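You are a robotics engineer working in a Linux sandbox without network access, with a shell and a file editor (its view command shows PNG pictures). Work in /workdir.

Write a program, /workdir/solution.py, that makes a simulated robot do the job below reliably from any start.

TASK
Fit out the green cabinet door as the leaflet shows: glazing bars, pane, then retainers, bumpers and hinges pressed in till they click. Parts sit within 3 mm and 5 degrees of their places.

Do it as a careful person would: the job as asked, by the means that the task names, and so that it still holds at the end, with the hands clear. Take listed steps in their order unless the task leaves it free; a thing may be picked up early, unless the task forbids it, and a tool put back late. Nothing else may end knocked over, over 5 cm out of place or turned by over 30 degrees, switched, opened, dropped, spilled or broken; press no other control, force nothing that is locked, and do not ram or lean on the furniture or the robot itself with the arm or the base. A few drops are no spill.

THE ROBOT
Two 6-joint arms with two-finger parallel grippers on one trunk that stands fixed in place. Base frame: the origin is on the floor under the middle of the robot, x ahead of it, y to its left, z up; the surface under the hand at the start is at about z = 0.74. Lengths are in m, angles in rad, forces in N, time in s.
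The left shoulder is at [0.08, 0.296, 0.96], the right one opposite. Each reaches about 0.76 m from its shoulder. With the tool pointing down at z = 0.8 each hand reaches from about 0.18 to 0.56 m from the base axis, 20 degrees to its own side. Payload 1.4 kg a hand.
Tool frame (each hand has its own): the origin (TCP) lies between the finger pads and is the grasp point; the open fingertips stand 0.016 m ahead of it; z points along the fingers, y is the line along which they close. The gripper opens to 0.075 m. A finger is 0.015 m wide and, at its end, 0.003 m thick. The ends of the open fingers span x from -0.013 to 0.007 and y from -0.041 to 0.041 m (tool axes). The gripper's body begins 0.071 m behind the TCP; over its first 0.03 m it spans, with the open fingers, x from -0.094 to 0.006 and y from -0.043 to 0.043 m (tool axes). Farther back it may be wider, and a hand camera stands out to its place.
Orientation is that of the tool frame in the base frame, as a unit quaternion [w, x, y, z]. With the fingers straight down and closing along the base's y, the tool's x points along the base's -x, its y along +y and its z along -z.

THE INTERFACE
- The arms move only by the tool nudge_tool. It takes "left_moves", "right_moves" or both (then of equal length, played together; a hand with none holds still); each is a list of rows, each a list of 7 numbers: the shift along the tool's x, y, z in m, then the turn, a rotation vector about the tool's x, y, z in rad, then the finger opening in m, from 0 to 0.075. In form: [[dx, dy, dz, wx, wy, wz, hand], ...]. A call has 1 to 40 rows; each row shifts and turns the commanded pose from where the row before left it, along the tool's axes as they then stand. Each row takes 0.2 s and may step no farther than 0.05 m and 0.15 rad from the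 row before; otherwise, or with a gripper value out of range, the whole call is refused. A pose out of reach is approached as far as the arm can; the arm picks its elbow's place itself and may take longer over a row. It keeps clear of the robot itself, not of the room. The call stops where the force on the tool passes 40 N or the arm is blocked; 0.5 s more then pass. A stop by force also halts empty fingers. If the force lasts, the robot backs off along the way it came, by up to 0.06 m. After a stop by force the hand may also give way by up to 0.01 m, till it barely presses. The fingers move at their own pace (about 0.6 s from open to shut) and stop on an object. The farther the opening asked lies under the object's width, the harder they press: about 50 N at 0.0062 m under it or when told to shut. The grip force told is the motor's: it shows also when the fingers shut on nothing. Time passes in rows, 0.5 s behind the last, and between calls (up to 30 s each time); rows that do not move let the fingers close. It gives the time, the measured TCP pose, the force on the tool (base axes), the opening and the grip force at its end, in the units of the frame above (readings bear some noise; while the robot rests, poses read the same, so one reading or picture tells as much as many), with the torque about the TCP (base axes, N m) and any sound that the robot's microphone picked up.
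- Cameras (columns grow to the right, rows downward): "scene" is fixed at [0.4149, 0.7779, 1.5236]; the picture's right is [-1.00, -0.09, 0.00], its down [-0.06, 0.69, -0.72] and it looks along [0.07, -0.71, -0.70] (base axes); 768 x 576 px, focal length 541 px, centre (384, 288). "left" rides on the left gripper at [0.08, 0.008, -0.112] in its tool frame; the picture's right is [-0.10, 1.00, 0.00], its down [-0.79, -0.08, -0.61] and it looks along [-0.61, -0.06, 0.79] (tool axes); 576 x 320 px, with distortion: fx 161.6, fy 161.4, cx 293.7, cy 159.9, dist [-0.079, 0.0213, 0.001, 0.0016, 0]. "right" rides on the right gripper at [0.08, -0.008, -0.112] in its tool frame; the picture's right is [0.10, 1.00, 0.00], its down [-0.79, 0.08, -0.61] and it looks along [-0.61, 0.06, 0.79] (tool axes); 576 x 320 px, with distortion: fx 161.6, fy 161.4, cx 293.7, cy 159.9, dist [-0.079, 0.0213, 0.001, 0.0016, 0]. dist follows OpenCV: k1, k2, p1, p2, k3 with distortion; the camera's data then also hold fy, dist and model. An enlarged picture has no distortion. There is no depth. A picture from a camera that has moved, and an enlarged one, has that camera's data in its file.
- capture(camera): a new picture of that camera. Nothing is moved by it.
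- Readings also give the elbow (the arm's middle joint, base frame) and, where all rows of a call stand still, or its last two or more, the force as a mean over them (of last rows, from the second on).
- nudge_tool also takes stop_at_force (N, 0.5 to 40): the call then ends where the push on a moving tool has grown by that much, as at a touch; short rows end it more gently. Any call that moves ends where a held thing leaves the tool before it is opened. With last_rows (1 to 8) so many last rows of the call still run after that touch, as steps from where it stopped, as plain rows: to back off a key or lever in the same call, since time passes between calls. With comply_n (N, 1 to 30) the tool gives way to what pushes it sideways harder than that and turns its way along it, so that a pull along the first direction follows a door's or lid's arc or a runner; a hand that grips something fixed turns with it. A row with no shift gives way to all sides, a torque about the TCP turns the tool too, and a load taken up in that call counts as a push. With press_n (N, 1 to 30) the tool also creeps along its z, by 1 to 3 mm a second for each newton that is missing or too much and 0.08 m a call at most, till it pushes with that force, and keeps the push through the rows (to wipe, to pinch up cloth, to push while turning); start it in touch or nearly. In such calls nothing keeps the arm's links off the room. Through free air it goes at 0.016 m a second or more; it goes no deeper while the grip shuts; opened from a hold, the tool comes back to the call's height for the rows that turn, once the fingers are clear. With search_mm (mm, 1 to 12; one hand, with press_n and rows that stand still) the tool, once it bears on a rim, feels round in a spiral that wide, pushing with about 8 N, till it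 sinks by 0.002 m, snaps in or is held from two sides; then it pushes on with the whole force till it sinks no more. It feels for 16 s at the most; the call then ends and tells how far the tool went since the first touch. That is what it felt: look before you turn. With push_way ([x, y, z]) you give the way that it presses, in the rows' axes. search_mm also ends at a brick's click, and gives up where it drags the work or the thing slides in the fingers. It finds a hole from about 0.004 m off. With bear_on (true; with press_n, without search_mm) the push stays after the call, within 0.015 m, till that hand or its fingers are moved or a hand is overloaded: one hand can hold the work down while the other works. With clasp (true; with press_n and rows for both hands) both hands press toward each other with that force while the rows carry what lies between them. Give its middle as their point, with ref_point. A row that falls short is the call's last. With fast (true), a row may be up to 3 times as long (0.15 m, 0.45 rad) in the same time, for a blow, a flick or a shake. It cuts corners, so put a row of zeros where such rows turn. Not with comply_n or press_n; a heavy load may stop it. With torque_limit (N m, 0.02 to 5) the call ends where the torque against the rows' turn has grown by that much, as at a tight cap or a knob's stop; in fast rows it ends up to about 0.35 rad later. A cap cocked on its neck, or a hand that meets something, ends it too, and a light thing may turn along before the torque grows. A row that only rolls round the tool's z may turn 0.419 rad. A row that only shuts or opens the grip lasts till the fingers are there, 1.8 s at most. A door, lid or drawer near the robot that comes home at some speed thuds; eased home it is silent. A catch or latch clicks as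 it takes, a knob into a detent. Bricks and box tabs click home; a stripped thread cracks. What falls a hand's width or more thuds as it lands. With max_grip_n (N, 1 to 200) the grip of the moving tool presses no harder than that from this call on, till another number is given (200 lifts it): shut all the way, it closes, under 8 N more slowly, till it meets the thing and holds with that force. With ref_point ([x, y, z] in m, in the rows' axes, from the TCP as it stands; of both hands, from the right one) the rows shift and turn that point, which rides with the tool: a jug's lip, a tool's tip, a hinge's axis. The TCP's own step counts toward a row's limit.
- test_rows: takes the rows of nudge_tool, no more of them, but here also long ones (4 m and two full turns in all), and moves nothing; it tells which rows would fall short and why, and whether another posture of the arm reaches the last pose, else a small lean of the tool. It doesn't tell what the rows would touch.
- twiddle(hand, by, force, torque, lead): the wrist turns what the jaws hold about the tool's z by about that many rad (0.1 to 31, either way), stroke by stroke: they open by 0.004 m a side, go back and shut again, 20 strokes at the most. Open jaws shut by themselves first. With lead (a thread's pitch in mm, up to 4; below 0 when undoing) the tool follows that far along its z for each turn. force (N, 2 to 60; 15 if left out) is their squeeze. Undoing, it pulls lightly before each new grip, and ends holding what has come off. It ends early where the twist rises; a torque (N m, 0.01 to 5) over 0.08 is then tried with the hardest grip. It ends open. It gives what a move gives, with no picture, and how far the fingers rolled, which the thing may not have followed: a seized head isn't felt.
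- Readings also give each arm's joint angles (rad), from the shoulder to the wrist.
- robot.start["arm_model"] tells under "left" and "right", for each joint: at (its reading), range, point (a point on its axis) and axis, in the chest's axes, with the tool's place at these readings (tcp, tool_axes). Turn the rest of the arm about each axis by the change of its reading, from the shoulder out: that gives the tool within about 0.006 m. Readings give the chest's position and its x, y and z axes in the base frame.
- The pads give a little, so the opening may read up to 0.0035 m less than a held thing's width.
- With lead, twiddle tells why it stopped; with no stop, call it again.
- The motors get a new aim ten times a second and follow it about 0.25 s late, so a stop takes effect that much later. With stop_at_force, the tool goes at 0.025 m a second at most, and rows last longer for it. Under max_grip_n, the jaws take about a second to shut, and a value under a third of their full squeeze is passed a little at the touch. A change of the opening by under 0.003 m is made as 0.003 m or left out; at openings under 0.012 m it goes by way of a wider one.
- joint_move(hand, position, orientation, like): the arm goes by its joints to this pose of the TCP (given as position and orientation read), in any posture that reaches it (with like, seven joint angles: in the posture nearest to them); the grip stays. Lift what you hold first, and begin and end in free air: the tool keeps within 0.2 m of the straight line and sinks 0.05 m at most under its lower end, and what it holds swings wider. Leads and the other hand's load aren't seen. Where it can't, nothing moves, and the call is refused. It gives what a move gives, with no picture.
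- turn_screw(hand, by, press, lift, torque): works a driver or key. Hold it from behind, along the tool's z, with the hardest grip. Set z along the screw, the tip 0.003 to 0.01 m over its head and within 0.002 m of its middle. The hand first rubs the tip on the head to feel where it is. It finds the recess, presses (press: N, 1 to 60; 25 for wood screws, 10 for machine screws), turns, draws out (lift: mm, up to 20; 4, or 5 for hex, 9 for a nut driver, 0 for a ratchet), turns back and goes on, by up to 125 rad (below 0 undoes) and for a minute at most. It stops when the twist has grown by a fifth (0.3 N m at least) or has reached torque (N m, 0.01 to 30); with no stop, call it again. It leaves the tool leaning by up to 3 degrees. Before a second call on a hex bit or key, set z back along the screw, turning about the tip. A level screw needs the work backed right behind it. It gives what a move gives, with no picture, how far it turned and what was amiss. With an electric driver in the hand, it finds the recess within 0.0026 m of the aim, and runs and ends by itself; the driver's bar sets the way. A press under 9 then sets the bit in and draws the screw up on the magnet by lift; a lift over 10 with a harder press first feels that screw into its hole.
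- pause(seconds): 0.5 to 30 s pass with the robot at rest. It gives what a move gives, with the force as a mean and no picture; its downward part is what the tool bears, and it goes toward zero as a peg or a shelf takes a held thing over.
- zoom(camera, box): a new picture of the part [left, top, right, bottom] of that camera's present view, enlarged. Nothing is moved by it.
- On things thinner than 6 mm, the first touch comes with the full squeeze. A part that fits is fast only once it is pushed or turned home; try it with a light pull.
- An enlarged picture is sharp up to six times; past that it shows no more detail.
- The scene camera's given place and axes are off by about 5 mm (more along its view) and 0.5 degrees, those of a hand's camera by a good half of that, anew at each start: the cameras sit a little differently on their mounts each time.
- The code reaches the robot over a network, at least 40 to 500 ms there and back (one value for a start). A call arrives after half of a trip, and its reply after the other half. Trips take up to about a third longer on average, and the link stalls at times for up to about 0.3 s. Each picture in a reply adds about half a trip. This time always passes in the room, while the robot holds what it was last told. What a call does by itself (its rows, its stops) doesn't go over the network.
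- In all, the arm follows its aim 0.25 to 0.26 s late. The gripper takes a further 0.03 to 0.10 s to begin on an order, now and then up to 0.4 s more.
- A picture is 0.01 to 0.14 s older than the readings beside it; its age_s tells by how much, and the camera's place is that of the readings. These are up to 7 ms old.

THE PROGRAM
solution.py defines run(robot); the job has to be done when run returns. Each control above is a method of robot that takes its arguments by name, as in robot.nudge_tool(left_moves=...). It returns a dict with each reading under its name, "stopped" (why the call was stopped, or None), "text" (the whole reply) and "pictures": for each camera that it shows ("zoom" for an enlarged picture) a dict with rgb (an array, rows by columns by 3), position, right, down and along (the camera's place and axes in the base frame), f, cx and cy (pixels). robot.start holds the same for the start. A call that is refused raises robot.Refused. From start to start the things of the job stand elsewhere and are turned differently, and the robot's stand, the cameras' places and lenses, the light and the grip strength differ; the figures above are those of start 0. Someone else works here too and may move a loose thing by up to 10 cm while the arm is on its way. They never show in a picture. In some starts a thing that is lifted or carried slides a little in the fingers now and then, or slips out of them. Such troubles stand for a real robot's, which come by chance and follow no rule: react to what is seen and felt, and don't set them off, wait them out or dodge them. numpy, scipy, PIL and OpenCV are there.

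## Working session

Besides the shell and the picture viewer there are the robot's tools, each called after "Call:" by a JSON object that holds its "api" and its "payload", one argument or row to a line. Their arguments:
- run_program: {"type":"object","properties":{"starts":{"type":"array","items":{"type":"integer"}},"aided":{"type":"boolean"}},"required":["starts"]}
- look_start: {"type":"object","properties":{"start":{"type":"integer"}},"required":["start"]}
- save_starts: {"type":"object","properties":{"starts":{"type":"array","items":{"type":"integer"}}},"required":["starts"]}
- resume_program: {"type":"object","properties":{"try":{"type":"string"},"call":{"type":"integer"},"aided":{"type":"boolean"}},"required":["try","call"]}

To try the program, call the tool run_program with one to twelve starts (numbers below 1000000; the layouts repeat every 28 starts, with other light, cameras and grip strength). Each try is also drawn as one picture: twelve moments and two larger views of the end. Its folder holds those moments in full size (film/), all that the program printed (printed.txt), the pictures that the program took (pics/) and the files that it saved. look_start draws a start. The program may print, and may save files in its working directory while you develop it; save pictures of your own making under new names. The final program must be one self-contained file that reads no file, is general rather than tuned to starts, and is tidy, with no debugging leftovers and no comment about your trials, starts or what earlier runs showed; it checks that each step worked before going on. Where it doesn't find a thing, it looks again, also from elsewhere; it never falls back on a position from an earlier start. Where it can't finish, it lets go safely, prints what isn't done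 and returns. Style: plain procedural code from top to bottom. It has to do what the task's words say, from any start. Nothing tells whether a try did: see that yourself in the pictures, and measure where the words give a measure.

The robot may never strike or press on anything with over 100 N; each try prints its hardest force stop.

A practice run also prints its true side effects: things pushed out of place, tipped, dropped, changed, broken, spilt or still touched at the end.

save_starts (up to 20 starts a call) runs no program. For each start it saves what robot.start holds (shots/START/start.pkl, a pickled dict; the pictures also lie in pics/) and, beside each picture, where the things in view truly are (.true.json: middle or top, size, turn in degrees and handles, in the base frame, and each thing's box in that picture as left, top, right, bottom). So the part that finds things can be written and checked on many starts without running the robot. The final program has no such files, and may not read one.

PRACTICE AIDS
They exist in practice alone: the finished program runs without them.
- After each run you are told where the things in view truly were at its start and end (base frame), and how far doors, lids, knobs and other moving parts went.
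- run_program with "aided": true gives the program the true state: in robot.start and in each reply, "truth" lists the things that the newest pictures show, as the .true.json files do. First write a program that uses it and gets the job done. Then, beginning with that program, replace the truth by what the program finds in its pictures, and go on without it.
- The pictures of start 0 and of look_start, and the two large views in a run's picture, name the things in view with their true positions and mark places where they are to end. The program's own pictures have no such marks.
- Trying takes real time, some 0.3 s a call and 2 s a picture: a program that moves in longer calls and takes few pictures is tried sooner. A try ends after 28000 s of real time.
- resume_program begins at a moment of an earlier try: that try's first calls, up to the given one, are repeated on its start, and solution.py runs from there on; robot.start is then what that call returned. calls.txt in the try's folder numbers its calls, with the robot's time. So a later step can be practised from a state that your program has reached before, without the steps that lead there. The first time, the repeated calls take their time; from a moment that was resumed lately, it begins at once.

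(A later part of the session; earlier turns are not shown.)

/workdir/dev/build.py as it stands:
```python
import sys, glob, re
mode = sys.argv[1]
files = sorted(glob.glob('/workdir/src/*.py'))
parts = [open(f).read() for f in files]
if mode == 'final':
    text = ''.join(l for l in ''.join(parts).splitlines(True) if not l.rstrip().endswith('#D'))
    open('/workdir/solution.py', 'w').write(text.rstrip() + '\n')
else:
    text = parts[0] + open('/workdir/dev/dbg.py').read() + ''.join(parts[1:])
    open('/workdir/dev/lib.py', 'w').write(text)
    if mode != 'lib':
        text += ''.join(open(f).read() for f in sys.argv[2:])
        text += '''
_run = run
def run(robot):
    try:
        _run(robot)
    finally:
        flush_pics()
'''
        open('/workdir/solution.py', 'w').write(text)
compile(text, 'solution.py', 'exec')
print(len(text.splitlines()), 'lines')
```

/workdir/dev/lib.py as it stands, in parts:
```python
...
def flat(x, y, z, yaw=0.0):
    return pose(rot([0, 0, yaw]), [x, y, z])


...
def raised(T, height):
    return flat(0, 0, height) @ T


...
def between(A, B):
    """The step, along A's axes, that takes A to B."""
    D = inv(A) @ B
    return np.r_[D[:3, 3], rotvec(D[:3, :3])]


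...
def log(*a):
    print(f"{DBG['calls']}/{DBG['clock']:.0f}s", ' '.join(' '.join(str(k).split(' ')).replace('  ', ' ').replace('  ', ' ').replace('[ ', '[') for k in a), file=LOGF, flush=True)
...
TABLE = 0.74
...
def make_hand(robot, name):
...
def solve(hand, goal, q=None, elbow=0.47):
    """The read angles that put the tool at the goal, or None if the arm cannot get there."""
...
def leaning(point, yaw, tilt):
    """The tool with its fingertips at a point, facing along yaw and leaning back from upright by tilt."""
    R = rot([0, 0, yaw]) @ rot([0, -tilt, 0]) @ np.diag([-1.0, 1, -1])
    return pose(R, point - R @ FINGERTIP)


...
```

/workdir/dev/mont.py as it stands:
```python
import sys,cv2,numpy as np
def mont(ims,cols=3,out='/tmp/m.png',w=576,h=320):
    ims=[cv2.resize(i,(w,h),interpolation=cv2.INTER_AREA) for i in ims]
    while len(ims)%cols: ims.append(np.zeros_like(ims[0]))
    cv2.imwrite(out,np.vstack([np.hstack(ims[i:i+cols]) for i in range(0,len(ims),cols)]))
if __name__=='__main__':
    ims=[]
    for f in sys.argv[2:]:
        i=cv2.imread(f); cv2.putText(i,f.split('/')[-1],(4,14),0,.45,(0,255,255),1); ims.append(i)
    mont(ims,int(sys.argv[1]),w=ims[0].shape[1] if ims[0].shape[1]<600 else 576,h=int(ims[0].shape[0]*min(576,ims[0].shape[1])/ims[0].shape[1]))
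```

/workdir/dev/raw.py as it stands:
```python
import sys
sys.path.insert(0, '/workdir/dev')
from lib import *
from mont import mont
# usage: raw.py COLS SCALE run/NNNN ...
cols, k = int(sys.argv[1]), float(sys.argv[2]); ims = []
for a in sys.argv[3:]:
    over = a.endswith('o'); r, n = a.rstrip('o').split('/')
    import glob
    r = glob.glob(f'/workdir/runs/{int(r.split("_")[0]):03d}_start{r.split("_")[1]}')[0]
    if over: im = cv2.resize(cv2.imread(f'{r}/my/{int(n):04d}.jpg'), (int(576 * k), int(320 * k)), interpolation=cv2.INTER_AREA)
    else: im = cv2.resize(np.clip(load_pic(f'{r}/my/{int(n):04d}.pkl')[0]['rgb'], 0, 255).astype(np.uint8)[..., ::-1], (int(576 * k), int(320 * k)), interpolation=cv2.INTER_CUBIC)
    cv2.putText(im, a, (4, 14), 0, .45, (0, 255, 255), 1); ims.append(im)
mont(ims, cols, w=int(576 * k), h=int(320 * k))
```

Call:
{"api": "run_program", "payload": {
  "starts": [11,12,14,15,16,17,18,19,0,1],
  "aided": true
}}

```text
start 11: the program ran to its end; ended at 1298 s after 810 calls; force stops 0; side effects: none; picture: runs/027_start11/film.png
truly, at the start (base frame, m): long glazing bar middle [0.409, 0.208, 0.746], turned 2.0 degrees; short glazing bar middle [0.546, 0.169, 0.746], turned -88.0 degrees; short glazing bar middle [0.474, 0.291, 0.746], turned -101.0 degrees; clear pane middle [0.496, -0.365, 0.757], turned 14.0 degrees; glass retainer middle [0.414, 0.412, 0.758], turned -89.0 degrees; glass retainer middle [0.466, 0.413, 0.758], turned -89.0 degrees; glass retainer middle [0.518, 0.413, 0.758], turned -89.0 degrees; glass retainer middle [0.415, 0.364, 0.758], turned -89.0 degrees; stem bumper middle [0.467, 0.365, 0.757], turned -89.0 degrees; stem bumper middle [0.518, 0.365, 0.757], turned -89.0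 degrees; cup hinge middle [0.653, 0.265, 0.78], turned -96.0 degrees; cup hinge middle [0.662, 0.363, 0.78], turned -123.0 degrees; green door frame middle [0.535, -0.05, 0.751], turned -90.0 degrees; fittings block middle [0.466, 0.389, 0.748], turned -89.0 degrees
truly, at the end (base frame, m): long glazing bar middle [0.534, -0.049, 0.751], turned -90.0 degrees; short glazing bar middle [0.534, -0.091, 0.751], turned -90.0 degrees; short glazing bar middle [0.534, -0.008, 0.751], turned -90.0 degrees; clear pane middle [0.534, -0.048, 0.774], turned 90.0 degrees; glass retainer middle [0.534, -0.186, 0.765], turned -146.0 degrees; glass retainer middle [0.534, 0.088, 0.765], turned -129.0 degrees; glass retainer middle [0.447, -0.049, 0.765], turned -144.0 degrees; glass retainer middle [0.621, -0.049, 0.765], turned -131.0 degrees; stem bumper middle [0.429, -0.204, 0.763], turned -150.0 degrees; cup hinge middle [0.641, -0.159, 0.79], turned -90.0 degrees; cup hinge middle [0.641, 0.061, 0.79], turned -90.0 degrees; fittings block middle [0.461, 0.388, 0.748], turned -88.0 degrees

start 12: the program ran to its end; ended at 879 s after 600 calls; force stops 0; side effects: none; picture: runs/027_start12/film.png
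truly, at the start (base frame, m): long glazing bar middle [0.52, 0.194, 0.746], turned 4.0 degrees; short glazing bar middle [0.51, 0.247, 0.746], turned -82.0 degrees; short glazing bar middle [0.497, 0.317, 0.746], turned -107.0 degrees; clear pane middle [0.43, -0.381, 0.757], turned 22.0 degrees; glass retainer middle [0.451, 0.433, 0.758], turned -90.0 degrees; glass retainer middle [0.503, 0.433, 0.758], turned -90.0 degrees; glass retainer middle [0.555, 0.433, 0.758], turned -90.0 degrees; glass retainer middle [0.451, 0.385, 0.758], turned -90.0 degrees; stem bumper middle [0.503, 0.385, 0.757], turned -90.0 degrees; stem bumper middle [0.555, 0.385, 0.757], turned -90.0 degrees; cup hinge middle [0.702, 0.256, 0.78], turned -106.0 degrees; cup hinge middle [0.674, 0.364, 0.78], turned -85.0 degrees; green door frame middle [0.535, -0.05, 0.751], turned -90.0 degrees; fittings block middle [0.503, 0.409, 0.748], turned -90.0 degrees
truly, at the end (base frame, m): long glazing bar middle [0.535, -0.05, 0.751], turned -90.0 degrees; short glazing bar middle [0.534, -0.009, 0.751], turned -90.0 degrees; short glazing bar middle [0.535, -0.091, 0.751], turned -90.0 degrees; clear pane middle [0.535, -0.05, 0.774], turned 90.0 degrees; glass retainer middle [0.622, -0.05, 0.765], turned -143.0 degrees; glass retainer middle [0.534, 0.087, 0.765], turned -130.0 degrees; glass retainer middle [0.448, -0.05, 0.765], turned -145.0 degrees; glass retainer middle [0.535, -0.187, 0.765], turned -146.0 degrees; stem bumper middle [0.43, -0.205, 0.763], turned -153.0 degrees; stem bumper middle [0.429, 0.105, 0.763], turned -128.0 degrees; cup hinge middle [0.702, 0.256, 0.78], turned -106.0 degrees; cup hinge middle [0.495, 0.052, 0.778], turned -61.0 degrees; fittings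 block middle [0.5, 0.408, 0.748], turned -91.0 degrees
Trying again: the short bar is no longer where it was.
Trying again: the hinge is no longer where it was.
Trying again: the hinge is no longer where it was.
Trying again: the hinge is no longer where it was.
Trying again: the hinge is no longer where it was.
Trying again: the hinge is no longer where it was.
Trying again: the hinge is no longer where it was.
Trying again: the hinge is no longer where it was.
Trying again: the hinge is no longer where it was.
Trying again: the hinge is no longer where it was.
Trying again: the hinge is no longer where it was.
Trying again: the hinge is no longer where it was.
Stopped: the hinge could not be fitted. Not done: hinge, hinge.

start 14: the program ran to its end; ended at 1002 s after 599 calls; force stops 0; side effects: none; picture: runs/027_start14/film.png
truly, at the start (base frame, m): long glazing bar middle [0.471, 0.196, 0.746], turned 2.0 degrees; short glazing bar middle [0.554, 0.238, 0.746], turned -93.0 degrees; short glazing bar middle [0.476, 0.288, 0.746], turned -96.0 degrees; clear pane middle [0.645, -0.394, 0.757], turned -29.0 degrees; glass retainer middle [0.458, 0.429, 0.758], turned -106.0 degrees; glass retainer middle [0.508, 0.415, 0.758], turned -106.0 degrees; glass retainer middle [0.558, 0.401, 0.758], turned -106.0 degrees; glass retainer middle [0.445, 0.383, 0.758], turned -106.0 degrees; stem bumper middle [0.495, 0.369, 0.757], turned -106.0 degrees; stem bumper middle [0.545, 0.355, 0.757], turned -106.0 degrees; cup hinge middle [0.691, 0.283, 0.78], turned -93.0 degrees; cup hinge middle [0.647, 0.398, 0.78], turned -71.0 degrees; fittings block middle [0.501, 0.392, 0.748], turned -106.0 degrees; green door frame middle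 [0.535, -0.05, 0.751], turned -90.0 degrees
truly, at the end (base frame, m): long glazing bar middle [0.535, -0.05, 0.751], turned -90.0 degrees; short glazing bar middle [0.535, -0.009, 0.751], turned -90.0 degrees; short glazing bar middle [0.536, -0.091, 0.751], turned -90.0 degrees; clear pane middle [0.534, -0.051, 0.774], turned 90.0 degrees; glass retainer middle [0.622, -0.05, 0.765], turned -154.0 degrees; glass retainer middle [0.535, 0.087, 0.765], turned -144.0 degrees; glass retainer middle [0.448, -0.05, 0.765], turned -159.0 degrees; glass retainer middle [0.535, -0.187, 0.765], turned -165.0 degrees; stem bumper middle [0.43, -0.205, 0.763], turned -169.0 degrees; stem bumper middle [0.43, 0.105, 0.763], turned -140.0 degrees; cup hinge middle [0.691, 0.283, 0.78], turned -93.0 degrees; cup hinge middle [0.499, 0.047, 0.778], turned -42.0 degrees; fittings block middle [0.497, 0.391, 0.748], turned -105.0 degrees
Trying again: the hinge is no longer where it was.
Trying again: the hinge is no longer where it was.
Trying again: the hinge is no longer where it was.
Trying again: the hinge is no longer where it was.
Trying again: the hinge is no longer where it was.
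Trying again: the hinge is no longer where it was.
Trying again: the hinge is no longer where it was.
Trying again: the hinge is no longer where it was.
Trying again: the hinge is no longer where it was.
Trying again: the hinge is no longer where it was.
Trying again: the hinge is no longer where it was.
Stopped: the hinge could not be fitted. Not done: hinge, hinge.

start 15: the program ran to its end; ended at 866 s after 635 calls; force stops 0; side effects: none; picture: runs/027_start15/film.png
truly, at the start (base frame, m): long glazing bar middle [0.596, 0.166, 0.746], turned 4.0 degrees; short glazing bar middle [0.425, 0.256, 0.746], turned -90.0 degrees; short glazing bar middle [0.482, 0.306, 0.746], turned -94.0 degrees; clear pane middle [0.511, -0.365, 0.757], turned 10.0 degrees; glass retainer middle [0.431, 0.414, 0.758], turned -92.0 degrees; glass retainer middle [0.483, 0.413, 0.758], turned -92.0 degrees; glass retainer middle [0.535, 0.411, 0.758], turned -92.0 degrees; glass retainer middle [0.429, 0.366, 0.758], turned -92.0 degrees; stem bumper middle [0.481, 0.365, 0.757], turned -92.0 degrees; stem bumper middle [0.533, 0.363, 0.757], turned -92.0 degrees; cup hinge middle [0.65, 0.274, 0.78], turned -87.0 degrees; cup hinge middle [0.614, 0.395, 0.78], turned -114.0 degrees; green door frame middle [0.535, -0.05, 0.751], turned -90.0 degrees; fittings block middle [0.482, 0.389, 0.748], turned -92.0 degrees
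truly, at the end (base frame, m): long glazing bar middle [0.534, -0.049, 0.751], turned -90.0 degrees; short glazing bar middle [0.534, -0.091, 0.751], turned -90.0 degrees; short glazing bar middle [0.534, -0.009, 0.751], turned -90.0 degrees; clear pane middle [0.535, -0.05, 0.774], turned 90.0 degrees; glass retainer middle [0.621, -0.049, 0.765], turned -147.0 degrees; glass retainer middle [0.534, 0.088, 0.765], turned -132.0 degrees; glass retainer middle [0.447, -0.049, 0.765], turned -146.0 degrees; glass retainer middle [0.534, -0.186, 0.765], turned -146.0 degrees; stem bumper middle [0.429, -0.204, 0.763], turned -152.0 degrees; stem bumper middle [0.429, 0.106, 0.763], turned -127.0 degrees; cup hinge middle [0.65, 0.274, 0.78], turned -87.0 degrees; cup hinge middle [0.494, 0.046, 0.778], turned -36.0 degrees; fittings block middle [0.477, 0.389, 0.748], turned -92.0 degrees
Trying again: the hinge is no longer where it was.
Trying again: the hinge is no longer where it was.
Trying again: the hinge is no longer where it was.
Trying again: the hinge is no longer where it was.
Trying again: the hinge is no longer where it was.
Trying again: the hinge is no longer where it was.
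Trying again: the hinge is no longer where it was.
Trying again: the hinge is no longer where it was.
Trying again: the hinge is no longer where it was.
Trying again: the hinge is no longer where it was.
Trying again: the hinge is no longer where it was.
Stopped: the hinge could not be fitted. Not done: hinge, hinge.

start 16: the program ran to its end; ended at 845 s after 605 calls; force stops 0; side effects: none; picture: runs/027_start16/film.png
truly, at the start (base frame, m): long glazing bar middle [0.534, 0.185, 0.746], turned -6.0 degrees; short glazing bar middle [0.496, 0.246, 0.746], turned -81.0 degrees; short glazing bar middle [0.478, 0.299, 0.746], turned -93.0 degrees; clear pane middle [0.588, -0.392, 0.757], turned -17.0 degrees; glass retainer middle [0.371, 0.402, 0.758], turned -63.0 degrees; glass retainer middle [0.417, 0.425, 0.758], turned -63.0 degrees; glass retainer middle [0.464, 0.448, 0.758], turned -63.0 degrees; glass retainer middle [0.392, 0.359, 0.758], turned -63.0 degrees; stem bumper middle [0.439, 0.382, 0.757], turned -63.0 degrees; stem bumper middle [0.485, 0.405, 0.757], turned -63.0 degrees; cup hinge middle [0.641, 0.257, 0.78], turned -101.0 degrees; cup hinge middle [0.732, 0.331, 0.78], turned -96.0 degrees; fittings block middle [0.428, 0.403, 0.748], turned -63.0 degrees; green door frame middle [0.535, -0.05, 0.751], turned -90.0 degrees
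truly, at the end (base frame, m): long glazing bar middle [0.534, -0.049, 0.751], turned -90.0 degrees; short glazing bar middle [0.534, -0.009, 0.751], turned -90.0 degrees; short glazing bar middle [0.534, -0.09, 0.751], turned -90.0 degrees; clear pane middle [0.533, -0.05, 0.774], turned 90.0 degrees; glass retainer middle [0.371, 0.402, 0.758], turned -63.0 degrees; glass retainer middle [0.417, 0.425, 0.758], turned -63.0 degrees; glass retainer middle [0.464, 0.448, 0.758], turned -63.0 degrees; glass retainer middle [0.392, 0.359, 0.758], turned -63.0 degrees; stem bumper middle [0.439, 0.382, 0.757], turned -63.0 degrees; stem bumper middle [0.485, 0.405, 0.757], turned -63.0 degrees; cup hinge middle [0.641, 0.257, 0.78], turned -101.0 degrees; cup hinge middle [0.732, 0.331, 0.78], turned -96.0 degrees; fittings block middle [0.428, 0.403, 0.748], turned -63.0 degrees
Trying again: the short bar has slid too far in the fingers.
Trying again: the retainer is no longer where it was.
Trying again: the retainer is no longer where it was.
Trying again: the retainer is no longer where it was.
Trying again: the retainer is no longer where it was.
Trying again: the retainer is no longer where it was.
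Trying again: the retainer is no longer where it was.
Trying again: the retainer is no longer where it was.
Trying again: the retainer is no longer where it was.
Trying again: the retainer is no longer where it was.
Trying again: the retainer is no longer where it was.
Trying again: the retainer is no longer where it was.
Trying again: the retainer is no longer where it was.
Stopped: the retainer could not be fitted. Not done: retainer, retainer, retainer, retainer, bumper, bumper, hinge, hinge.

start 17: the program ran to its end; ended at 556 s after 346 calls; force stops 0; side effects: none; picture: runs/027_start17/film.png
truly, at the start (base frame, m): long glazing bar middle [0.545, 0.184, 0.746], turned 5.0 degrees; short glazing bar middle [0.502, 0.25, 0.746], turned -88.0 degrees; short glazing bar middle [0.478, 0.302, 0.746], turned -104.0 degrees; clear pane middle [0.609, -0.37, 0.757], turned -14.0 degrees; glass retainer middle [0.321, 0.417, 0.758], turned -90.0 degrees; glass retainer middle [0.373, 0.417, 0.758], turned -90.0 degrees; glass retainer middle [0.425, 0.418, 0.758], turned -90.0 degrees; glass retainer middle [0.321, 0.369, 0.758], turned -90.0 degrees; stem bumper middle [0.373, 0.369, 0.757], turned -90.0 degrees; stem bumper middle [0.425, 0.37, 0.757], turned -90.0 degrees; cup hinge middle [0.658, 0.267, 0.78], turned -81.0 degrees; cup hinge middle [0.499, 0.416, 0.78], turned -104.0 degrees; fittings block middle [0.373, 0.393, 0.748], turned -90.0 degrees; green door frame middle [0.535, -0.05, 0.751], turned -90.0 degrees
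truly, at the end (base frame, m): long glazing bar middle [0.534, -0.049, 0.751], turned -90.0 degrees; short glazing bar middle [0.534, -0.008, 0.751], turned -90.0 degrees; short glazing bar middle [0.534, -0.09, 0.751], turned -90.0 degrees; clear pane middle [0.535, -0.049, 0.774], turned 90.0 degrees; glass retainer middle [0.321, 0.417, 0.758], turned -90.0 degrees; glass retainer middle [0.373, 0.417, 0.758], turned -90.0 degrees; glass retainer middle [0.425, 0.418, 0.758], turned -90.0 degrees; glass retainer middle [0.321, 0.369, 0.758], turned -90.0 degrees; stem bumper middle [0.373, 0.369, 0.757], turned -90.0 degrees; stem bumper middle [0.425, 0.37, 0.757], turned -90.0 degrees; cup hinge middle [0.658, 0.267, 0.78], turned -81.0 degrees; cup hinge middle [0.499, 0.416, 0.78], turned -104.0 degrees; fittings block middle [0.373, 0.393, 0.748], turned -90.0 degrees
Trying again: the left arm was stopped.
Trying again: the left arm was stopped.
Trying again: the left arm was stopped.
Trying again: the left arm was stopped.
Trying again: the left arm was stopped.
Trying again: the left arm was stopped.
Trying again: the left arm was stopped.
Trying again: the left arm was stopped.
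Trying again: the left arm was stopped.
Trying again: the left arm was stopped.
Trying again: the left arm was stopped.
Trying again: the left arm was stopped.
Stopped: the retainer could not be fitted. Not done: retainer, retainer, retainer, retainer, bumper, bumper, hinge, hinge.

start 18: the program ran to its end; ended at 1089 s after 633 calls; force stops 0; side effects: none; picture: runs/027_start18/film.png
truly, at the start (base frame, m): long glazing bar middle [0.48, 0.181, 0.746], turned 4.0 degrees; short glazing bar middle [0.465, 0.231, 0.746], turned -94.0 degrees; short glazing bar middle [0.439, 0.272, 0.746], turned -87.0 degrees; clear pane middle [0.596, -0.376, 0.757], turned 21.0 degrees; glass retainer middle [0.426, 0.412, 0.758], turned -104.0 degrees; glass retainer middle [0.476, 0.4, 0.758], turned -104.0 degrees; glass retainer middle [0.527, 0.388, 0.758], turned -104.0 degrees; glass retainer middle [0.414, 0.366, 0.758], turned -104.0 degrees; stem bumper middle [0.465, 0.353, 0.757], turned -104.0 degrees; stem bumper middle [0.515, 0.341, 0.757], turned -104.0 degrees; cup hinge middle [0.61, 0.251, 0.78], turned -86.0 degrees; cup hinge middle [0.689, 0.256, 0.78], turned -100.0 degrees; green door frame middle [0.535, -0.05, 0.751], turned -90.0 degrees; fittings block middle [0.471, 0.377, 0.748], turned -104.0 degrees
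truly, at the end (base frame, m): long glazing bar middle [0.535, -0.05, 0.751], turned -90.0 degrees; short glazing bar middle [0.535, -0.091, 0.751], turned -90.0 degrees; short glazing bar middle [0.535, -0.009, 0.751], turned -90.0 degrees; clear pane middle [0.535, -0.05, 0.774], turned 90.0 degrees; glass retainer middle [0.621, -0.05, 0.765], turned -153.0 degrees; glass retainer middle [0.534, 0.087, 0.765], turned -143.0 degrees; glass retainer middle [0.447, -0.05, 0.765], turned -158.0 degrees; glass retainer middle [0.535, -0.187, 0.765], turned -162.0 degrees; stem bumper middle [0.43, -0.205, 0.763], turned -166.0 degrees; stem bumper middle [0.429, 0.105, 0.764], turned -130.0 degrees; cup hinge middle [0.486, 0.068, 0.778], turned -20.0 degrees; cup hinge middle [0.689, 0.256, 0.78], turned -100.0 degrees; fittings block middle [0.468, 0.377, 0.748], turned -104.0 degrees
Not done: a bumper is in its hole but did not click.
Trying again: the hinge is no longer where it was.
Trying again: the hinge is no longer where it was.
Trying again: the hinge is no longer where it was.
Trying again: the hinge is no longer where it was.
Trying again: the hinge is no longer where it was.
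Trying again: the hinge is no longer where it was.
Trying again: the hinge is no longer where it was.
Trying again: the hinge is no longer where it was.
Trying again: the hinge is no longer where it was.
Trying again: the hinge is no longer where it was.
Trying again: the hinge is no longer where it was.
Stopped: the hinge could not be fitted. Not done: hinge, hinge.

start 19: the program ran to its end; ended at 884 s after 650 calls; force stops 0; side effects: none; picture: runs/027_start19/film.png
truly, at the start (base frame, m): long glazing bar middle [0.455, 0.178, 0.746], turned 5.0 degrees; short glazing bar middle [0.424, 0.249, 0.746], turned -82.0 degrees; short glazing bar middle [0.495, 0.289, 0.746], turned -90.0 degrees; clear pane middle [0.452, -0.371, 0.757], turned -23.0 degrees; glass retainer middle [0.351, 0.432, 0.758], turned -106.0 degrees; glass retainer middle [0.401, 0.418, 0.758], turned -106.0 degrees; glass retainer middle [0.452, 0.404, 0.758], turned -106.0 degrees; glass retainer middle [0.338, 0.386, 0.758], turned -106.0 degrees; stem bumper middle [0.389, 0.372, 0.757], turned -106.0 degrees; stem bumper middle [0.439, 0.358, 0.757], turned -106.0 degrees; cup hinge middle [0.695, 0.285, 0.78], turned -120.0 degrees; cup hinge middle [0.601, 0.349, 0.78], turned -66.0 degrees; fittings block middle [0.395, 0.395, 0.748], turned -106.0 degrees; green door frame middle [0.535, -0.05, 0.751], turned -90.0 degrees
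truly, at the end (base frame, m): long glazing bar middle [0.535, -0.05, 0.751], turned -90.0 degrees; short glazing bar middle [0.535, -0.091, 0.751], turned -90.0 degrees; short glazing bar middle [0.535, -0.01, 0.751], turned -90.0 degrees; clear pane middle [0.534, -0.051, 0.774], turned 90.0 degrees; glass retainer middle [0.622, -0.05, 0.765], turned -165.0 degrees; glass retainer middle [0.534, 0.087, 0.765], turned -153.0 degrees; glass retainer middle [0.448, -0.051, 0.765], turned -161.0 degrees; glass retainer middle [0.536, -0.187, 0.765], turned -175.0 degrees; stem bumper middle [0.431, -0.206, 0.763], turned -172.0 degrees; stem bumper middle [0.429, 0.104, 0.763], turned -144.0 degrees; cup hinge middle [0.695, 0.285, 0.78], turned -120.0 degrees; cup hinge middle [0.48, 0.067, 0.779], turned -37.0 degrees; fittings block middle [0.391, 0.396, 0.748], turned -106.0 degrees
Trying again: the hinge is no longer where it was.
Trying again: the hinge is no longer where it was.
Trying again: the hinge is no longer where it was.
Trying again: the hinge is no longer where it was.
Trying again: the hinge is no longer where it was.
Trying again: the hinge is no longer where it was.
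Trying again: the hinge is no longer where it was.
Trying again: the hinge is no longer where it was.
Trying again: the hinge is no longer where it was.
Trying again: the hinge is no longer where it was.
Trying again: the hinge is no longer where it was.
Stopped: the hinge could not be fitted. Not done: hinge, hinge.

start 0: the program ran to its end; ended at 955 s after 646 calls; force stops 0; side effects: none; picture: runs/027_start0/film.png
truly, at the start (base frame, m): long glazing bar middle [0.542, 0.179, 0.746], turned -3.0 degrees; short glazing bar middle [0.529, 0.218, 0.746], turned -91.0 degrees; short glazing bar middle [0.45, 0.289, 0.746], turned -86.0 degrees; clear pane middle [0.542, -0.391, 0.757], turned -24.0 degrees; glass retainer middle [0.396, 0.443, 0.758], turned -108.0 degrees; glass retainer middle [0.445, 0.426, 0.758], turned -108.0 degrees; glass retainer middle [0.495, 0.41, 0.758], turned -108.0 degrees; glass retainer middle [0.381, 0.397, 0.758], turned -108.0 degrees; stem bumper middle [0.43, 0.381, 0.757], turned -108.0 degrees; stem bumper middle [0.48, 0.365, 0.757], turned -108.0 degrees; cup hinge middle [0.655, 0.258, 0.78], turned -116.0 degrees; cup hinge middle [0.592, 0.398, 0.78], turned -95.0 degrees; fittings block middle [0.438, 0.404, 0.748], turned -108.0 degrees; green door frame middle [0.535, -0.05, 0.751], turned -90.0 degrees
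truly, at the end (base frame, m): long glazing bar middle [0.534, -0.05, 0.751], turned -90.0 degrees; short glazing bar middle [0.534, -0.009, 0.751], turned -90.0 degrees; short glazing bar middle [0.534, -0.091, 0.751], turned -90.0 degrees; clear pane middle [0.535, -0.05, 0.774], turned 90.0 degrees; glass retainer middle [0.621, -0.05, 0.765], turned -163.0 degrees; glass retainer middle [0.534, 0.087, 0.765], turned -152.0 degrees; glass retainer middle [0.447, -0.05, 0.765], turned -164.0 degrees; glass retainer middle [0.534, -0.187, 0.765], turned -174.0 degrees; stem bumper middle [0.429, -0.205, 0.763], turned -172.0 degrees; stem bumper middle [0.429, 0.105, 0.763], turned -146.0 degrees; cup hinge middle [0.641, 0.06, 0.79], turned -90.0 degrees; cup hinge middle [0.642, -0.16, 0.79], turned -90.0 degrees; fittings block middle [0.435, 0.404, 0.748], turned -110.0 degrees

start 1: the program ran to its end; ended at 1070 s after 666 calls; force stops 0; side effects: none; picture: runs/027_start1/film.png
truly, at the start (base frame, m): long glazing bar middle [0.5, 0.211, 0.746], turned 0.0 degrees; short glazing bar middle [0.496, 0.253, 0.746], turned -88.0 degrees; short glazing bar middle [0.49, 0.169, 0.746], turned -93.0 degrees; clear pane middle [0.656, -0.392, 0.757], turned -19.0 degrees; glass retainer middle [0.373, 0.402, 0.758], turned -86.0 degrees; glass retainer middle [0.425, 0.406, 0.758], turned -86.0 degrees; glass retainer middle [0.477, 0.41, 0.758], turned -86.0 degrees; glass retainer middle [0.376, 0.354, 0.758], turned -86.0 degrees; stem bumper middle [0.428, 0.358, 0.757], turned -86.0 degrees; stem bumper middle [0.48, 0.362, 0.757], turned -86.0 degrees; cup hinge middle [0.713, 0.276, 0.78], turned -88.0 degrees; cup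 hinge middle [0.638, 0.318, 0.78], turned -63.0 degrees; green door frame middle [0.535, -0.05, 0.751], turned -90.0 degrees; fittings block middle [0.426, 0.382, 0.748], turned -86.0 degrees
truly, at the end (base frame, m): long glazing bar middle [0.535, -0.049, 0.751], turned -90.0 degrees; short glazing bar middle [0.535, -0.009, 0.751], turned -90.0 degrees; short glazing bar middle [0.534, -0.091, 0.751], turned -90.0 degrees; clear pane middle [0.534, -0.05, 0.774], turned 90.0 degrees; glass retainer middle [0.534, -0.186, 0.765], turned -146.0 degrees; glass retainer middle [0.534, 0.088, 0.765], turned -128.0 degrees; glass retainer middle [0.447, -0.049, 0.765], turned -144.0 degrees; glass retainer middle [0.621, -0.049, 0.765], turned -132.0 degrees; stem bumper middle [0.429, -0.204, 0.763], turned -152.0 degrees; stem bumper middle [0.429, 0.106, 0.763], turned -126.0 degrees; cup hinge middle [0.713, 0.276, 0.78], turned -88.0 degrees; cup hinge middle [0.44, 0.022, 0.802], turned -73.0 degrees; fittings block middle [0.423, 0.383, 0.748], turned -86.0 degrees
Trying again: the long bar is no longer where it was.
Trying again: the left arm was stopped.
Trying again: the short bar is not in the fingers.
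Trying again: the hinge is no longer where it was.
Trying again: the hinge is no longer where it was.
Trying again: the hinge is no longer where it was.
Trying again: the hinge is no longer where it was.
Trying again: the hinge is no longer where it was.
Trying again: the hinge is no longer where it was.
Trying again: the hinge is no longer where it was.
Trying again: the hinge is no longer where it was.
Trying again: the hinge is no longer where it was.
Trying again: the hinge is no longer where it was.
Trying again: the hinge is no longer where it was.
Stopped: the hinge could not be fitted. Not done: hinge, hinge.
```

```bash
cd /workdir; grep -A12 "STAGED" runs/027_start14/log.txt | cut -c1-150 | head -14; echo; grep -m2 -B12 "TROUBLE the retainer" runs/027_start16/log.txt | cut -c1-170 | head -30; echo;  grep -m2 -B6 "TROUBLE" runs/027_start17/log.txt | cut -c1-250
```

```text
544/923s STAGED [-104.1 69.2 22. ] -103 69 62 y-90 t0
546/928s PICK right hinge [-104.1 69.2 22. ] yaw 0 tilt 38
551/937s  door 0.95 415 [-0.6 0.1 -0.7 -1.6 0.6 0.1]
552/937s  part 0.0 0 [-106.2 71.1 21.9] [-2.1 1.8 -0.1 0.2 -0. -94.3] 0.0
552/937s TROUBLE the hinge is no longer where it was ['156 333 40 y-93 t0', '-36 97 38 y-42 t93']
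552/937s PICK right hinge [-104.1 69.2 22. ] yaw 0 tilt 38
556/944s  door 0.96 425 [-0.5 0.2 -0.9 1.5 2.4 -1.8]
557/944s  part 0.0 0 [-107.3 75.5 21.6] [-3.2 6.2 -0.4 0.1 0.1 -41.3] 0.0
557/944s TROUBLE the hinge is no longer where it was ['156 333 40 y-93 t0', '-36 97 38 y-42 t93']
557/944s PICK right hinge [-104.1 69.2 22. ] yaw 0 tilt 38
561/950s  door 0.96 415 [-0.4 -0.2 -1. 0.7 1.7 -0.8]
562/950s  part 0.0 0 [-105.7 72.6 22. ] [-1.6 3.3 0. -0. -0.1 17. ] 0.0
562/950s TROUBLE the hinge is no longer where it was ['156 333 40 y-93 t0', '-36 97 38 y-42 t93']

510/636s  door 0.89 376 [0.1 0.9 0.7 0. -1.6 1.9]
510/636s  seen [-1.2 1.1 1.3] [-1.5 1.1 1.5] [-1.2 0.6 -0.8] [-1.5 0.6 -0.7] -2 0 34 y90 t0
515/640s  door 0.92 688 [-0.5 -0.7 -1.7 0.1 2.2 0.1]
515/640s INSPECT pane 0.99 0.96 153 [-0.9 0.6 0. -0.2 -0.2 2. ] -2 0 34 y90 t0
516/643s DONE pane -2 0 34 y90 t0
516/643s CHECKPOINT done4 516
520/651s  part 1.0 38 [-145.4 411.4 6. ] [1.7 0.8 -0. -0. 0. 0. ] 0.93
520/651s  part 1.0 42 [-167. 454.9 5.8] [2.1 0.3 -0.2 -0.1 0.1 -0. ] 0.94
520/651s  part 1.0 42 [-120.2 478.5 5.8] [0.9 -0.1 -0.2 -0. -0. 0. ] 0.94
520/651s  part 1.0 40 [-73.7 501.6 5.9] [1.5 1. -0.1 -0. 0. -0. ] 0.95
520/651s PICK left retainer [-167. 454.9 5.8] yaw 19 tilt 52
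525/662s  part 0.17 26 [-167.2 451.5 6.1] [-1.3 -3.1 0.4 0.1 -0.1 0. ] 0.14
525/662s TROUBLE the retainer is no longer where it was ['-164 452 18 y-63 t0', '-118 475 18 y-63 t0', '-71 498 18 y-63 t0', '-143 409 18 y-63 t0']
529/670s  part 1.0 40 [-145. 410.5 5.8] [1.2 0.2 -0.2 -0. 0.1 0. ] 0.94
529/670s  part 1.0 41 [-166.6 454.2 5.9] [1.6 1.8 -0.1 -0.1 0. 0. ] 0.95
529/670s  part 1.0 41 [-72.8 501.5 5.9] [1.5 1.1 -0.1 -0. 0. 0. ] 0.95
529/670s  part 1.0 41 [-119.6 477.9 5.9] [0.7 1.5 -0.1 -0. -0. -0. ] 0.95
529/670s PICK left retainer [-166.6 454.2 5.9] yaw 18 tilt 52
531/678s  hover [-2.9 -12.3 -4.6 11.2 0.2 0.1]
532/678s  part 0.17 26 [-167.4 451.1 5.9] [-1.7 -2.6 -0. -0. -0.1 0. ] 0.15
532/678s TROUBLE the retainer is no longer where it was ['-164 452 18 y-63 t0', '-118 475 18 y-63 t0', '-71 498 18 y-63 t0', '-143 409 18 y-63 t0']

285/399s  part 1.0 42 [-164.3 470.5 5.9] [0.5 0.9 -0.1 -0.1 0.1 0. ] 0.94
285/399s  part 1.0 44 [-112.4 470.5 5.9] [0.5 1. -0.1 -0. 0.1 -0. ] 0.95
285/399s  part 1.0 43 [-216.6 421.1 6.3] [0.2 -0.5 0.3 -0. 0. -0. ] 0.95
285/399s  part 0.98 45 [-216.9 469.9 5.9] [-0.1 0.3 -0.1 -0.1 0. 0. ] 0.92
285/399s PICK left retainer [-216.9 469.9 5.9] yaw 25 tilt 51
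289/408s  !! None ["left hand out of reach, approached as far as the arm can: row 3 (row 3: the arm would meet the robot's body; short by 0.014 m and 0.0 rad)"]
289/408s TROUBLE the left arm was stopped ['-214 467 18 y-90 t0', '-162 467 18 y-90 t0', '-110 468 18 y-90 t0', '-214 419 18 y-90 t0']
292/414s  part 1.0 45 [-217.7 469.3 6. ] [0.7 0. -0. -0.1 0. -0. ] 0.94
292/414s  part 1.0 42 [-113. 470.2 5.8] [1.4 1. -0.2 -0. 0.1 -0. ] 0.95
292/414s  part 1.0 42 [-217.4 420.9 6. ] [1. 1.7 0. -0. 0. -0. ] 0.95
292/414s  part 1.0 40 [-165.4 469.8 5.9] [1. 0.6 -0.1 -0.1 0.1 -0. ] 0.95
292/414s PICK left retainer [-217.7 469.3 6. ] yaw 25 tilt 51
294/421s  !! None ["left hand out of reach, approached as far as the arm can: row 3 (row 3: the arm would meet the robot's body; short by 0.014 m and 0.0 rad)"]
294/421s TROUBLE the left arm was stopped ['-214 467 18 y-90 t0', '-162 467 18 y-90 t0', '-110 468 18 y-90 t0', '-214 419 18 y-90 t0']
```

```bash
cd /workdir; python3 dev/raw.py 2 1.1 27_16/525o 27_16/532 27_17/288o 27_0/$(grep -m1 -A6 "PICK left retainer" runs/027_start0/log.txt | grep -m1 " part" | cut -d/ -f1)o; grep -h -A8 "PICK left retainer.*tilt 5" runs/02[67]_*/log.txt | grep " part" | awk '{printf "%s/%s ", $3, $NF}'; python3 - <<'E'
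import json,glob,numpy as np
for s in range(20):
    d=json.load(open(glob.glob(f'/workdir/shots/{s}/pics/*scene*.true.json')[0])); d=d if isinstance(d,list) else d['things']
    P=[t['centre'] for t in d if 'retainer' in t['name']]; B=[t['centre'] for t in d if 'bumper' in t['name']]
    r=lambda p: round(np.hypot(p[0]-.08,p[1]-.296),3)
    print(s,sorted(map(r,P)),sorted(map(r,B)),min(p[0] for p in P),end=' | ')
E
```

```text
0.99/0.97 0.72/0.63 0.87/0.8 0.75/0.57 0.89/0.81 0.76/0.66 1.0/0.99 0.69/0.46 0.86/0.8 0.75/0.71 0.67/0.51 0.86/0.77 0.73/0.68 0.98/0.94 0.66/0.5 0.85/0.77 0.72/0.58 0.8/0.73 0.6/0.45 0.99/0.97 0.72/0.52 0.84/0.77 0.75/0.54 0.88/0.81 0.74/0.59 0.84/0.76 0.75/0.56 0.17/0.14 1.0/0.94 1.0/0.95 1.0/0.95 1.0/0.95 0.17/0.15 1.0/0.94 1.0/0.95 1.0/0.94 1.0/0.94 0.15/0.11 0.97/0.89 1.0/0.95 1.0/0.94 1.0/0.95 0.14/0.09 1.0/0.94 1.0/0.95 1.0/0.95 1.0/0.95 0.1/0.06 1.0/0.95 1.0/0.95 1.0/0.95 1.0/0.95 0.17/0.13 1.0/0.95 1.0/0.95 1.0/0.95 1.0/0.95 0.12/0.08 1.0/0.94 1.0/0.95 1.0/0.95 1.0/0.95 0.14/0.12 1.0/0.94 1.0/0.94 1.0/0.95 1.0/0.95 0.11/0.06 1.0/0.94 1.0/0.94 1.0/0.95 1.0/0.95 0.16/0.12 1.0/0.94 1.0/0.95 1.0/0.95 1.0/0.95 0.15/0.13 1.0/0.95 1.0/0.95 1.0/0.95 1.0/0.95 0.17/0.15 1.0/0.94 1.0/0.95 1.0/0.95 1.0/0.95 1.0/0.94 1.0/0.95 1.0/0.96 1.0/0.95 1.0/0.94 1.0/0.95 1.0/0.95 1.0/0.96 1.0/0.95 1.0/0.92 1.0/0.94 1.0/0.94 1.0/0.94 1.0/0.94 1.0/0.95 1.0/0.95 1.0/0.96 1.0/0.94 1.0/0.95 1.0/0.95 1.0/0.94 1.0/0.95 1.0/0.95 1.0/0.95 1.0/0.95 1.0/0.95 1.0/0.95 1.0/0.95 1.0/0.94 1.0/0.95 1.0/0.94 1.0/0.95 1.0/0.95 1.0/0.94 1.0/0.95 1.0/0.94 1.0/0.94 1.0/0.94 1.0/0.94 1.0/0.94 0 [np.float64(0.317), np.float64(0.349), np.float64(0.387), np.float64(0.43)] [np.float64(0.36), np.float64(0.406)] 0.381 | 1 [np.float64(0.302), np.float64(0.312), np.float64(0.362), np.float64(0.413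)] [np.float64(0.353), np.float64(0.405)] 0.373 | 2 [np.float64(0.318), np.float64(0.345), np.float64(0.388), np.float64(0.431)] [np.float64(0.364), np.float64(0.41)] 0.382 | 3 [np.float64(0.313), np.float64(0.327), np.float64(0.376), np.float64(0.426)] [np.float64(0.364), np.float64(0.415)] 0.388 | 4 [np.float64(0.307), np.float64(0.331), np.float64(0.376), np.float64(0.421)] [np.float64(0.354), np.float64(0.402)] 0.373 | 5 [np.float64(0.353), np.float64(0.366), np.float64(0.405), np.float64(0.457)] [np.float64(0.415), np.float64(0.466)] 0.422 | 6 [np.float64(0.337), np.float64(0.341), np.float64(0.392), np.float64(0.443)] [np.float64(0.389), np.float64(0.44)] 0.401 | 7 [np.float64(0.272), np.float64(0.297), np.float64(0.341), np.float64(0.386)] [np.float64(0.319), np.float64(0.368)] 0.342 | 8 [np.float64(0.384), np.float64(0.395), np.float64(0.445), np.float64(0.496)] [np.float64(0.436), np.float64(0.487)] 0.459 | 9 [np.float64(0.381), np.float64(0.381), np.float64(0.433), np.float64(0.485)] [np.float64(0.433), np.float64(0.486)] 0.448 | 10 [np.float64(0.307), np.float64(0.336), np.float64(0.378), np.float64(0.421)] [np.float64(0.352), np.float64(0.398)] 0.374 | 11 [np.float64(0.342), np.float64(0.354), np.float64(0.403), np.float64(0.453)] [np.float64(0.393), np.float64(0.443)] 0.414 | 12 [np.float64(0.382), np.float64(0.395), np.float64(0.445), np.float64(0.494)] [np.float64(0.432), np.float64(0.483)] 0.451 | 13 [np.float64(0.31), np.float64(0.343), np.float64(0.381), np.float64(0.422)] [np.float64(0.352), np.float64(0.397)] 0.376 | 14 [np.float64(0.375), np.float64(0.401), np.float64(0.444), np.float64(0.489)] [np.float64(0.421), np.float64(0.469)] 0.445 | 15 [np.float64(0.356), np.float64(0.37), np.float64(0.42), np.float64(0.469)] [np.float64(0.407), np.float64(0.458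)] 0.429 | 16 [np.float64(0.31), np.float64(0.318), np.float64(0.361), np.float64(0.413)] [np.float64(0.369), np.float64(0.419)] 0.371 | 17 [np.float64(0.252), np.float64(0.27), np.float64(0.317), np.float64(0.366)] [np.float64(0.302), np.float64(0.353)] 0.321 | 18 [np.float64(0.341), np.float64(0.365), np.float64(0.409), np.float64(0.456)] [np.float64(0.389), np.float64(0.437)] 0.414 | 19 [np.float64(0.273), np.float64(0.303), np.float64(0.343), np.float64(0.387)] [np.float64(0.318), np.float64(0.364)] 0.338 | [ WARN:0@0.294] global loadsave.cpp:275 findDecoder imread_('/workdir/runs/027_start17/my/0288.jpg'): can't open/read file: check file path/integrity
Traceback (most recent call last):
  File "/workdir/dev/raw.py", line 11, in <module>
    if over: im = cv2.resize(cv2.imread(f'{r}/my/{int(n):04d}.jpg'), (int(576 * k), int(320 * k)), interpolation=cv2.INTER_AREA)
                  ~~~~~~~~~~^^^^^^^^^^^^^^^^^^^^^^^^^^^^^^^^^^^^^^^^^^^^^^^^^^^^^^^^^^^^^^^^^^^^^^^^^^^^^^^^^^^^^^^^^^^^^^^^^^^^
cv2.error: OpenCV(4.12.0) /io/opencv/modules/imgproc/src/resize.cpp:4208: error: (-215:Assertion failed) !ssize.empty() in function 'resize'
```

View /tmp/m.png

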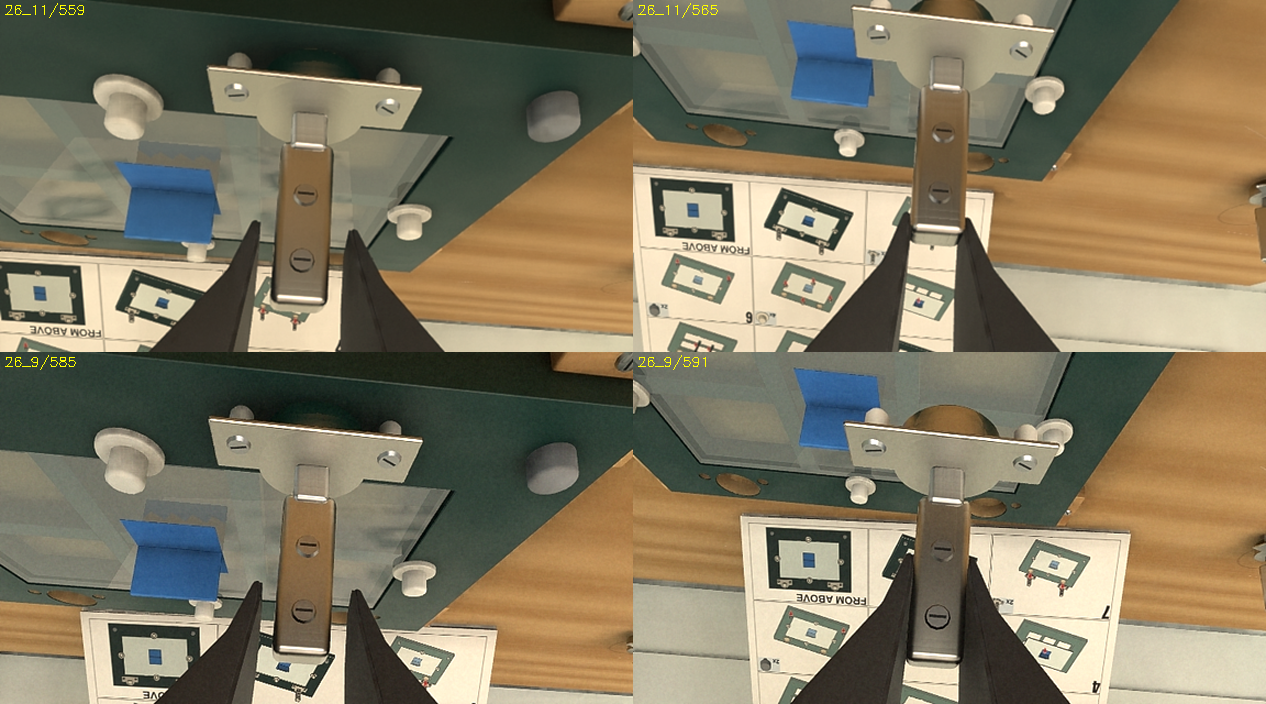

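```bash
cd /workdir; python3 dev/raw.py 2 0.9 27_16/525o 27_16/532
```

```text
(no output)
```

View /tmp/m.png

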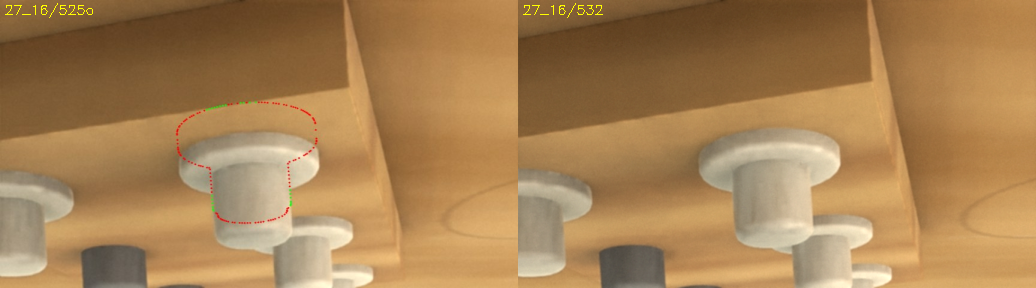

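```bash
cd /workdir; cat > dev/e17.py <<'E'


def run(robot):
    hand = make_hand(robot, 'left')
    foot = hand['points'][0]
    log(foot)
    shown = 0
    for bearing in (10, 28):
        for tilt in (42, 48, 54):
            for turn in (0, 25, 45, -25, -45):
                out = []
                for r in (0.2, 0.23, 0.26, 0.29, 0.32):
                    b = np.radians(bearing)
                    goal = leaning(np.array([foot[0] + r * np.cos(b), foot[1] + r * np.sin(b), 0.755]), b + np.radians(turn), np.radians(tilt))
                    high = raised(goal, 0.1)
                    rows = [[*between(hand['aim_pose'], high).tolist(), 0.03], [*between(high, goal).tolist(), 0.03]]
                    reply = robot.test_rows(left_moves=rows)
                    if shown < 2 or r == 0.32 and shown < 4:
                        shown += 1; log(reply['text'][:500])
                    t = reply['text']
                    short = __import__('re').findall(r'short by ([\d.]+)', t)
                    q = solve(hand, flat(0, 0, -TABLE) @ goal, hand['at'])
                    out.append(('B' if 'body' in t else 'x' if short else '.') + (short[-1][2:] if short else '') + ('' if q is not None else 'n'))
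                log(bearing, tilt, turn, *out)
E
python3 dev/build.py dev dev/e17.py
```

```text
1427 lines
```

Call:
{"api": "run_program", "payload": {
  "starts": [17],
  "aided": true
}}

```text
start 17: the program ran to its end; ended at 24 s after 150 calls; force stops 0; side effects: none; picture: runs/028_start17/film.png
truly, at the start (base frame, m): long glazing bar middle [0.545, 0.184, 0.746], turned 5.0 degrees; short glazing bar middle [0.502, 0.25, 0.746], turned -88.0 degrees; short glazing bar middle [0.478, 0.302, 0.746], turned -104.0 degrees; clear pane middle [0.609, -0.37, 0.757], turned -14.0 degrees; glass retainer middle [0.321, 0.417, 0.758], turned -90.0 degrees; glass retainer middle [0.373, 0.417, 0.758], turned -90.0 degrees; glass retainer middle [0.425, 0.418, 0.758], turned -90.0 degrees; glass retainer middle [0.321, 0.369, 0.758], turned -90.0 degrees; stem bumper middle [0.373, 0.369, 0.757], turned -90.0 degrees; stem bumper middle [0.425, 0.37, 0.757], turned -90.0 degrees; cup hinge middle [0.658, 0.267, 0.78], turned -81.0 degrees; cup hinge middle [0.499, 0.416, 0.78], turned -104.0 degrees; fittings block middle [0.373, 0.393, 0.748], turned -90.0 degrees; green door frame middle [0.535, -0.05, 0.751], turned -90.0 degrees
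truly, at the end (base frame, m): long glazing bar middle [0.545, 0.184, 0.746], turned 5.0 degrees; short glazing bar middle [0.502, 0.25, 0.746], turned -88.0 degrees; short glazing bar middle [0.478, 0.302, 0.746], turned -104.0 degrees; clear pane middle [0.609, -0.37, 0.757], turned -14.0 degrees; glass retainer middle [0.321, 0.417, 0.758], turned -90.0 degrees; glass retainer middle [0.373, 0.417, 0.758], turned -90.0 degrees; glass retainer middle [0.425, 0.418, 0.758], turned -90.0 degrees; glass retainer middle [0.321, 0.369, 0.758], turned -90.0 degrees; stem bumper middle [0.373, 0.369, 0.757], turned -90.0 degrees; stem bumper middle [0.425, 0.37, 0.757], turned -90.0 degrees; cup hinge middle [0.658, 0.267, 0.78], turned -81.0 degrees; cup hinge middle [0.499, 0.416, 0.78], turned -104.0 degrees; fittings block middle [0.373, 0.393, 0.748], turned -90.0 degrees; green door frame middle [0.535, -0.05, 0.751], turned -90.0 degrees
```

```bash
cd /workdir; cut -d' ' -f2- runs/028_start17/log.txt | cut -c1-400
```

```text
[0.1 0.3 0.9]
left hand would fall short: row 1, 2 (row 1: the arm would meet the robot's body; short by 0.046 m and 0.175 rad; no clear posture reaches the last pose from here)
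left hand would fall short: row 2 (row 2: the arm would meet the robot's body; short by 0.072 m and 0.0 rad; no clear posture reaches the last pose from here; it does with the tool turned by [-0.087, 0.524, 0.0] rad about the base axes)
every row is in reach
10 42 0 B046n B072n B069 . .
every row is in reach
10 42 25 B077n B07 . . .
10 42 45 B08 . . . .
10 42 -25 B076n B072 B069 . .
10 42 -45 B072 B07 . . .
10 48 0 B05n B087n B086n . .
10 48 25 B083n B086n . . .
10 48 45 B092 . . . .
10 48 -25 B1n B087n B086 . .
10 48 -45 B087 B086 . . .
10 54 0 B047n B101n B101n . .
10 54 25 B087n B069n . . .
10 54 45 B098 . . . .
10 54 -25 B013n B101n B101 . .
10 54 -45 B102 B102 . . .
28 42 0 B031n B072n B072 B062 .
28 42 25 B052n B069 . . .
28 42 45 B051 . . . .
28 42 -25 B097n B072 B072 B07 .
28 42 -45 B061 . . . .
28 48 0 B034n B087n B087n B083 .
28 48 25 B058n B084n . . .
28 48 45 B057 . . . .
28 48 -25 B008n B087n B087 B086 .
28 48 -45 B069 . . . .
28 54 0 B029n B1n B101n B1 .
28 54 25 B062n B101n . . .
28 54 45 B065 . . . .
28 54 -25 B016n B1n B1 B1 .
28 54 -45 B083 . . . .
```

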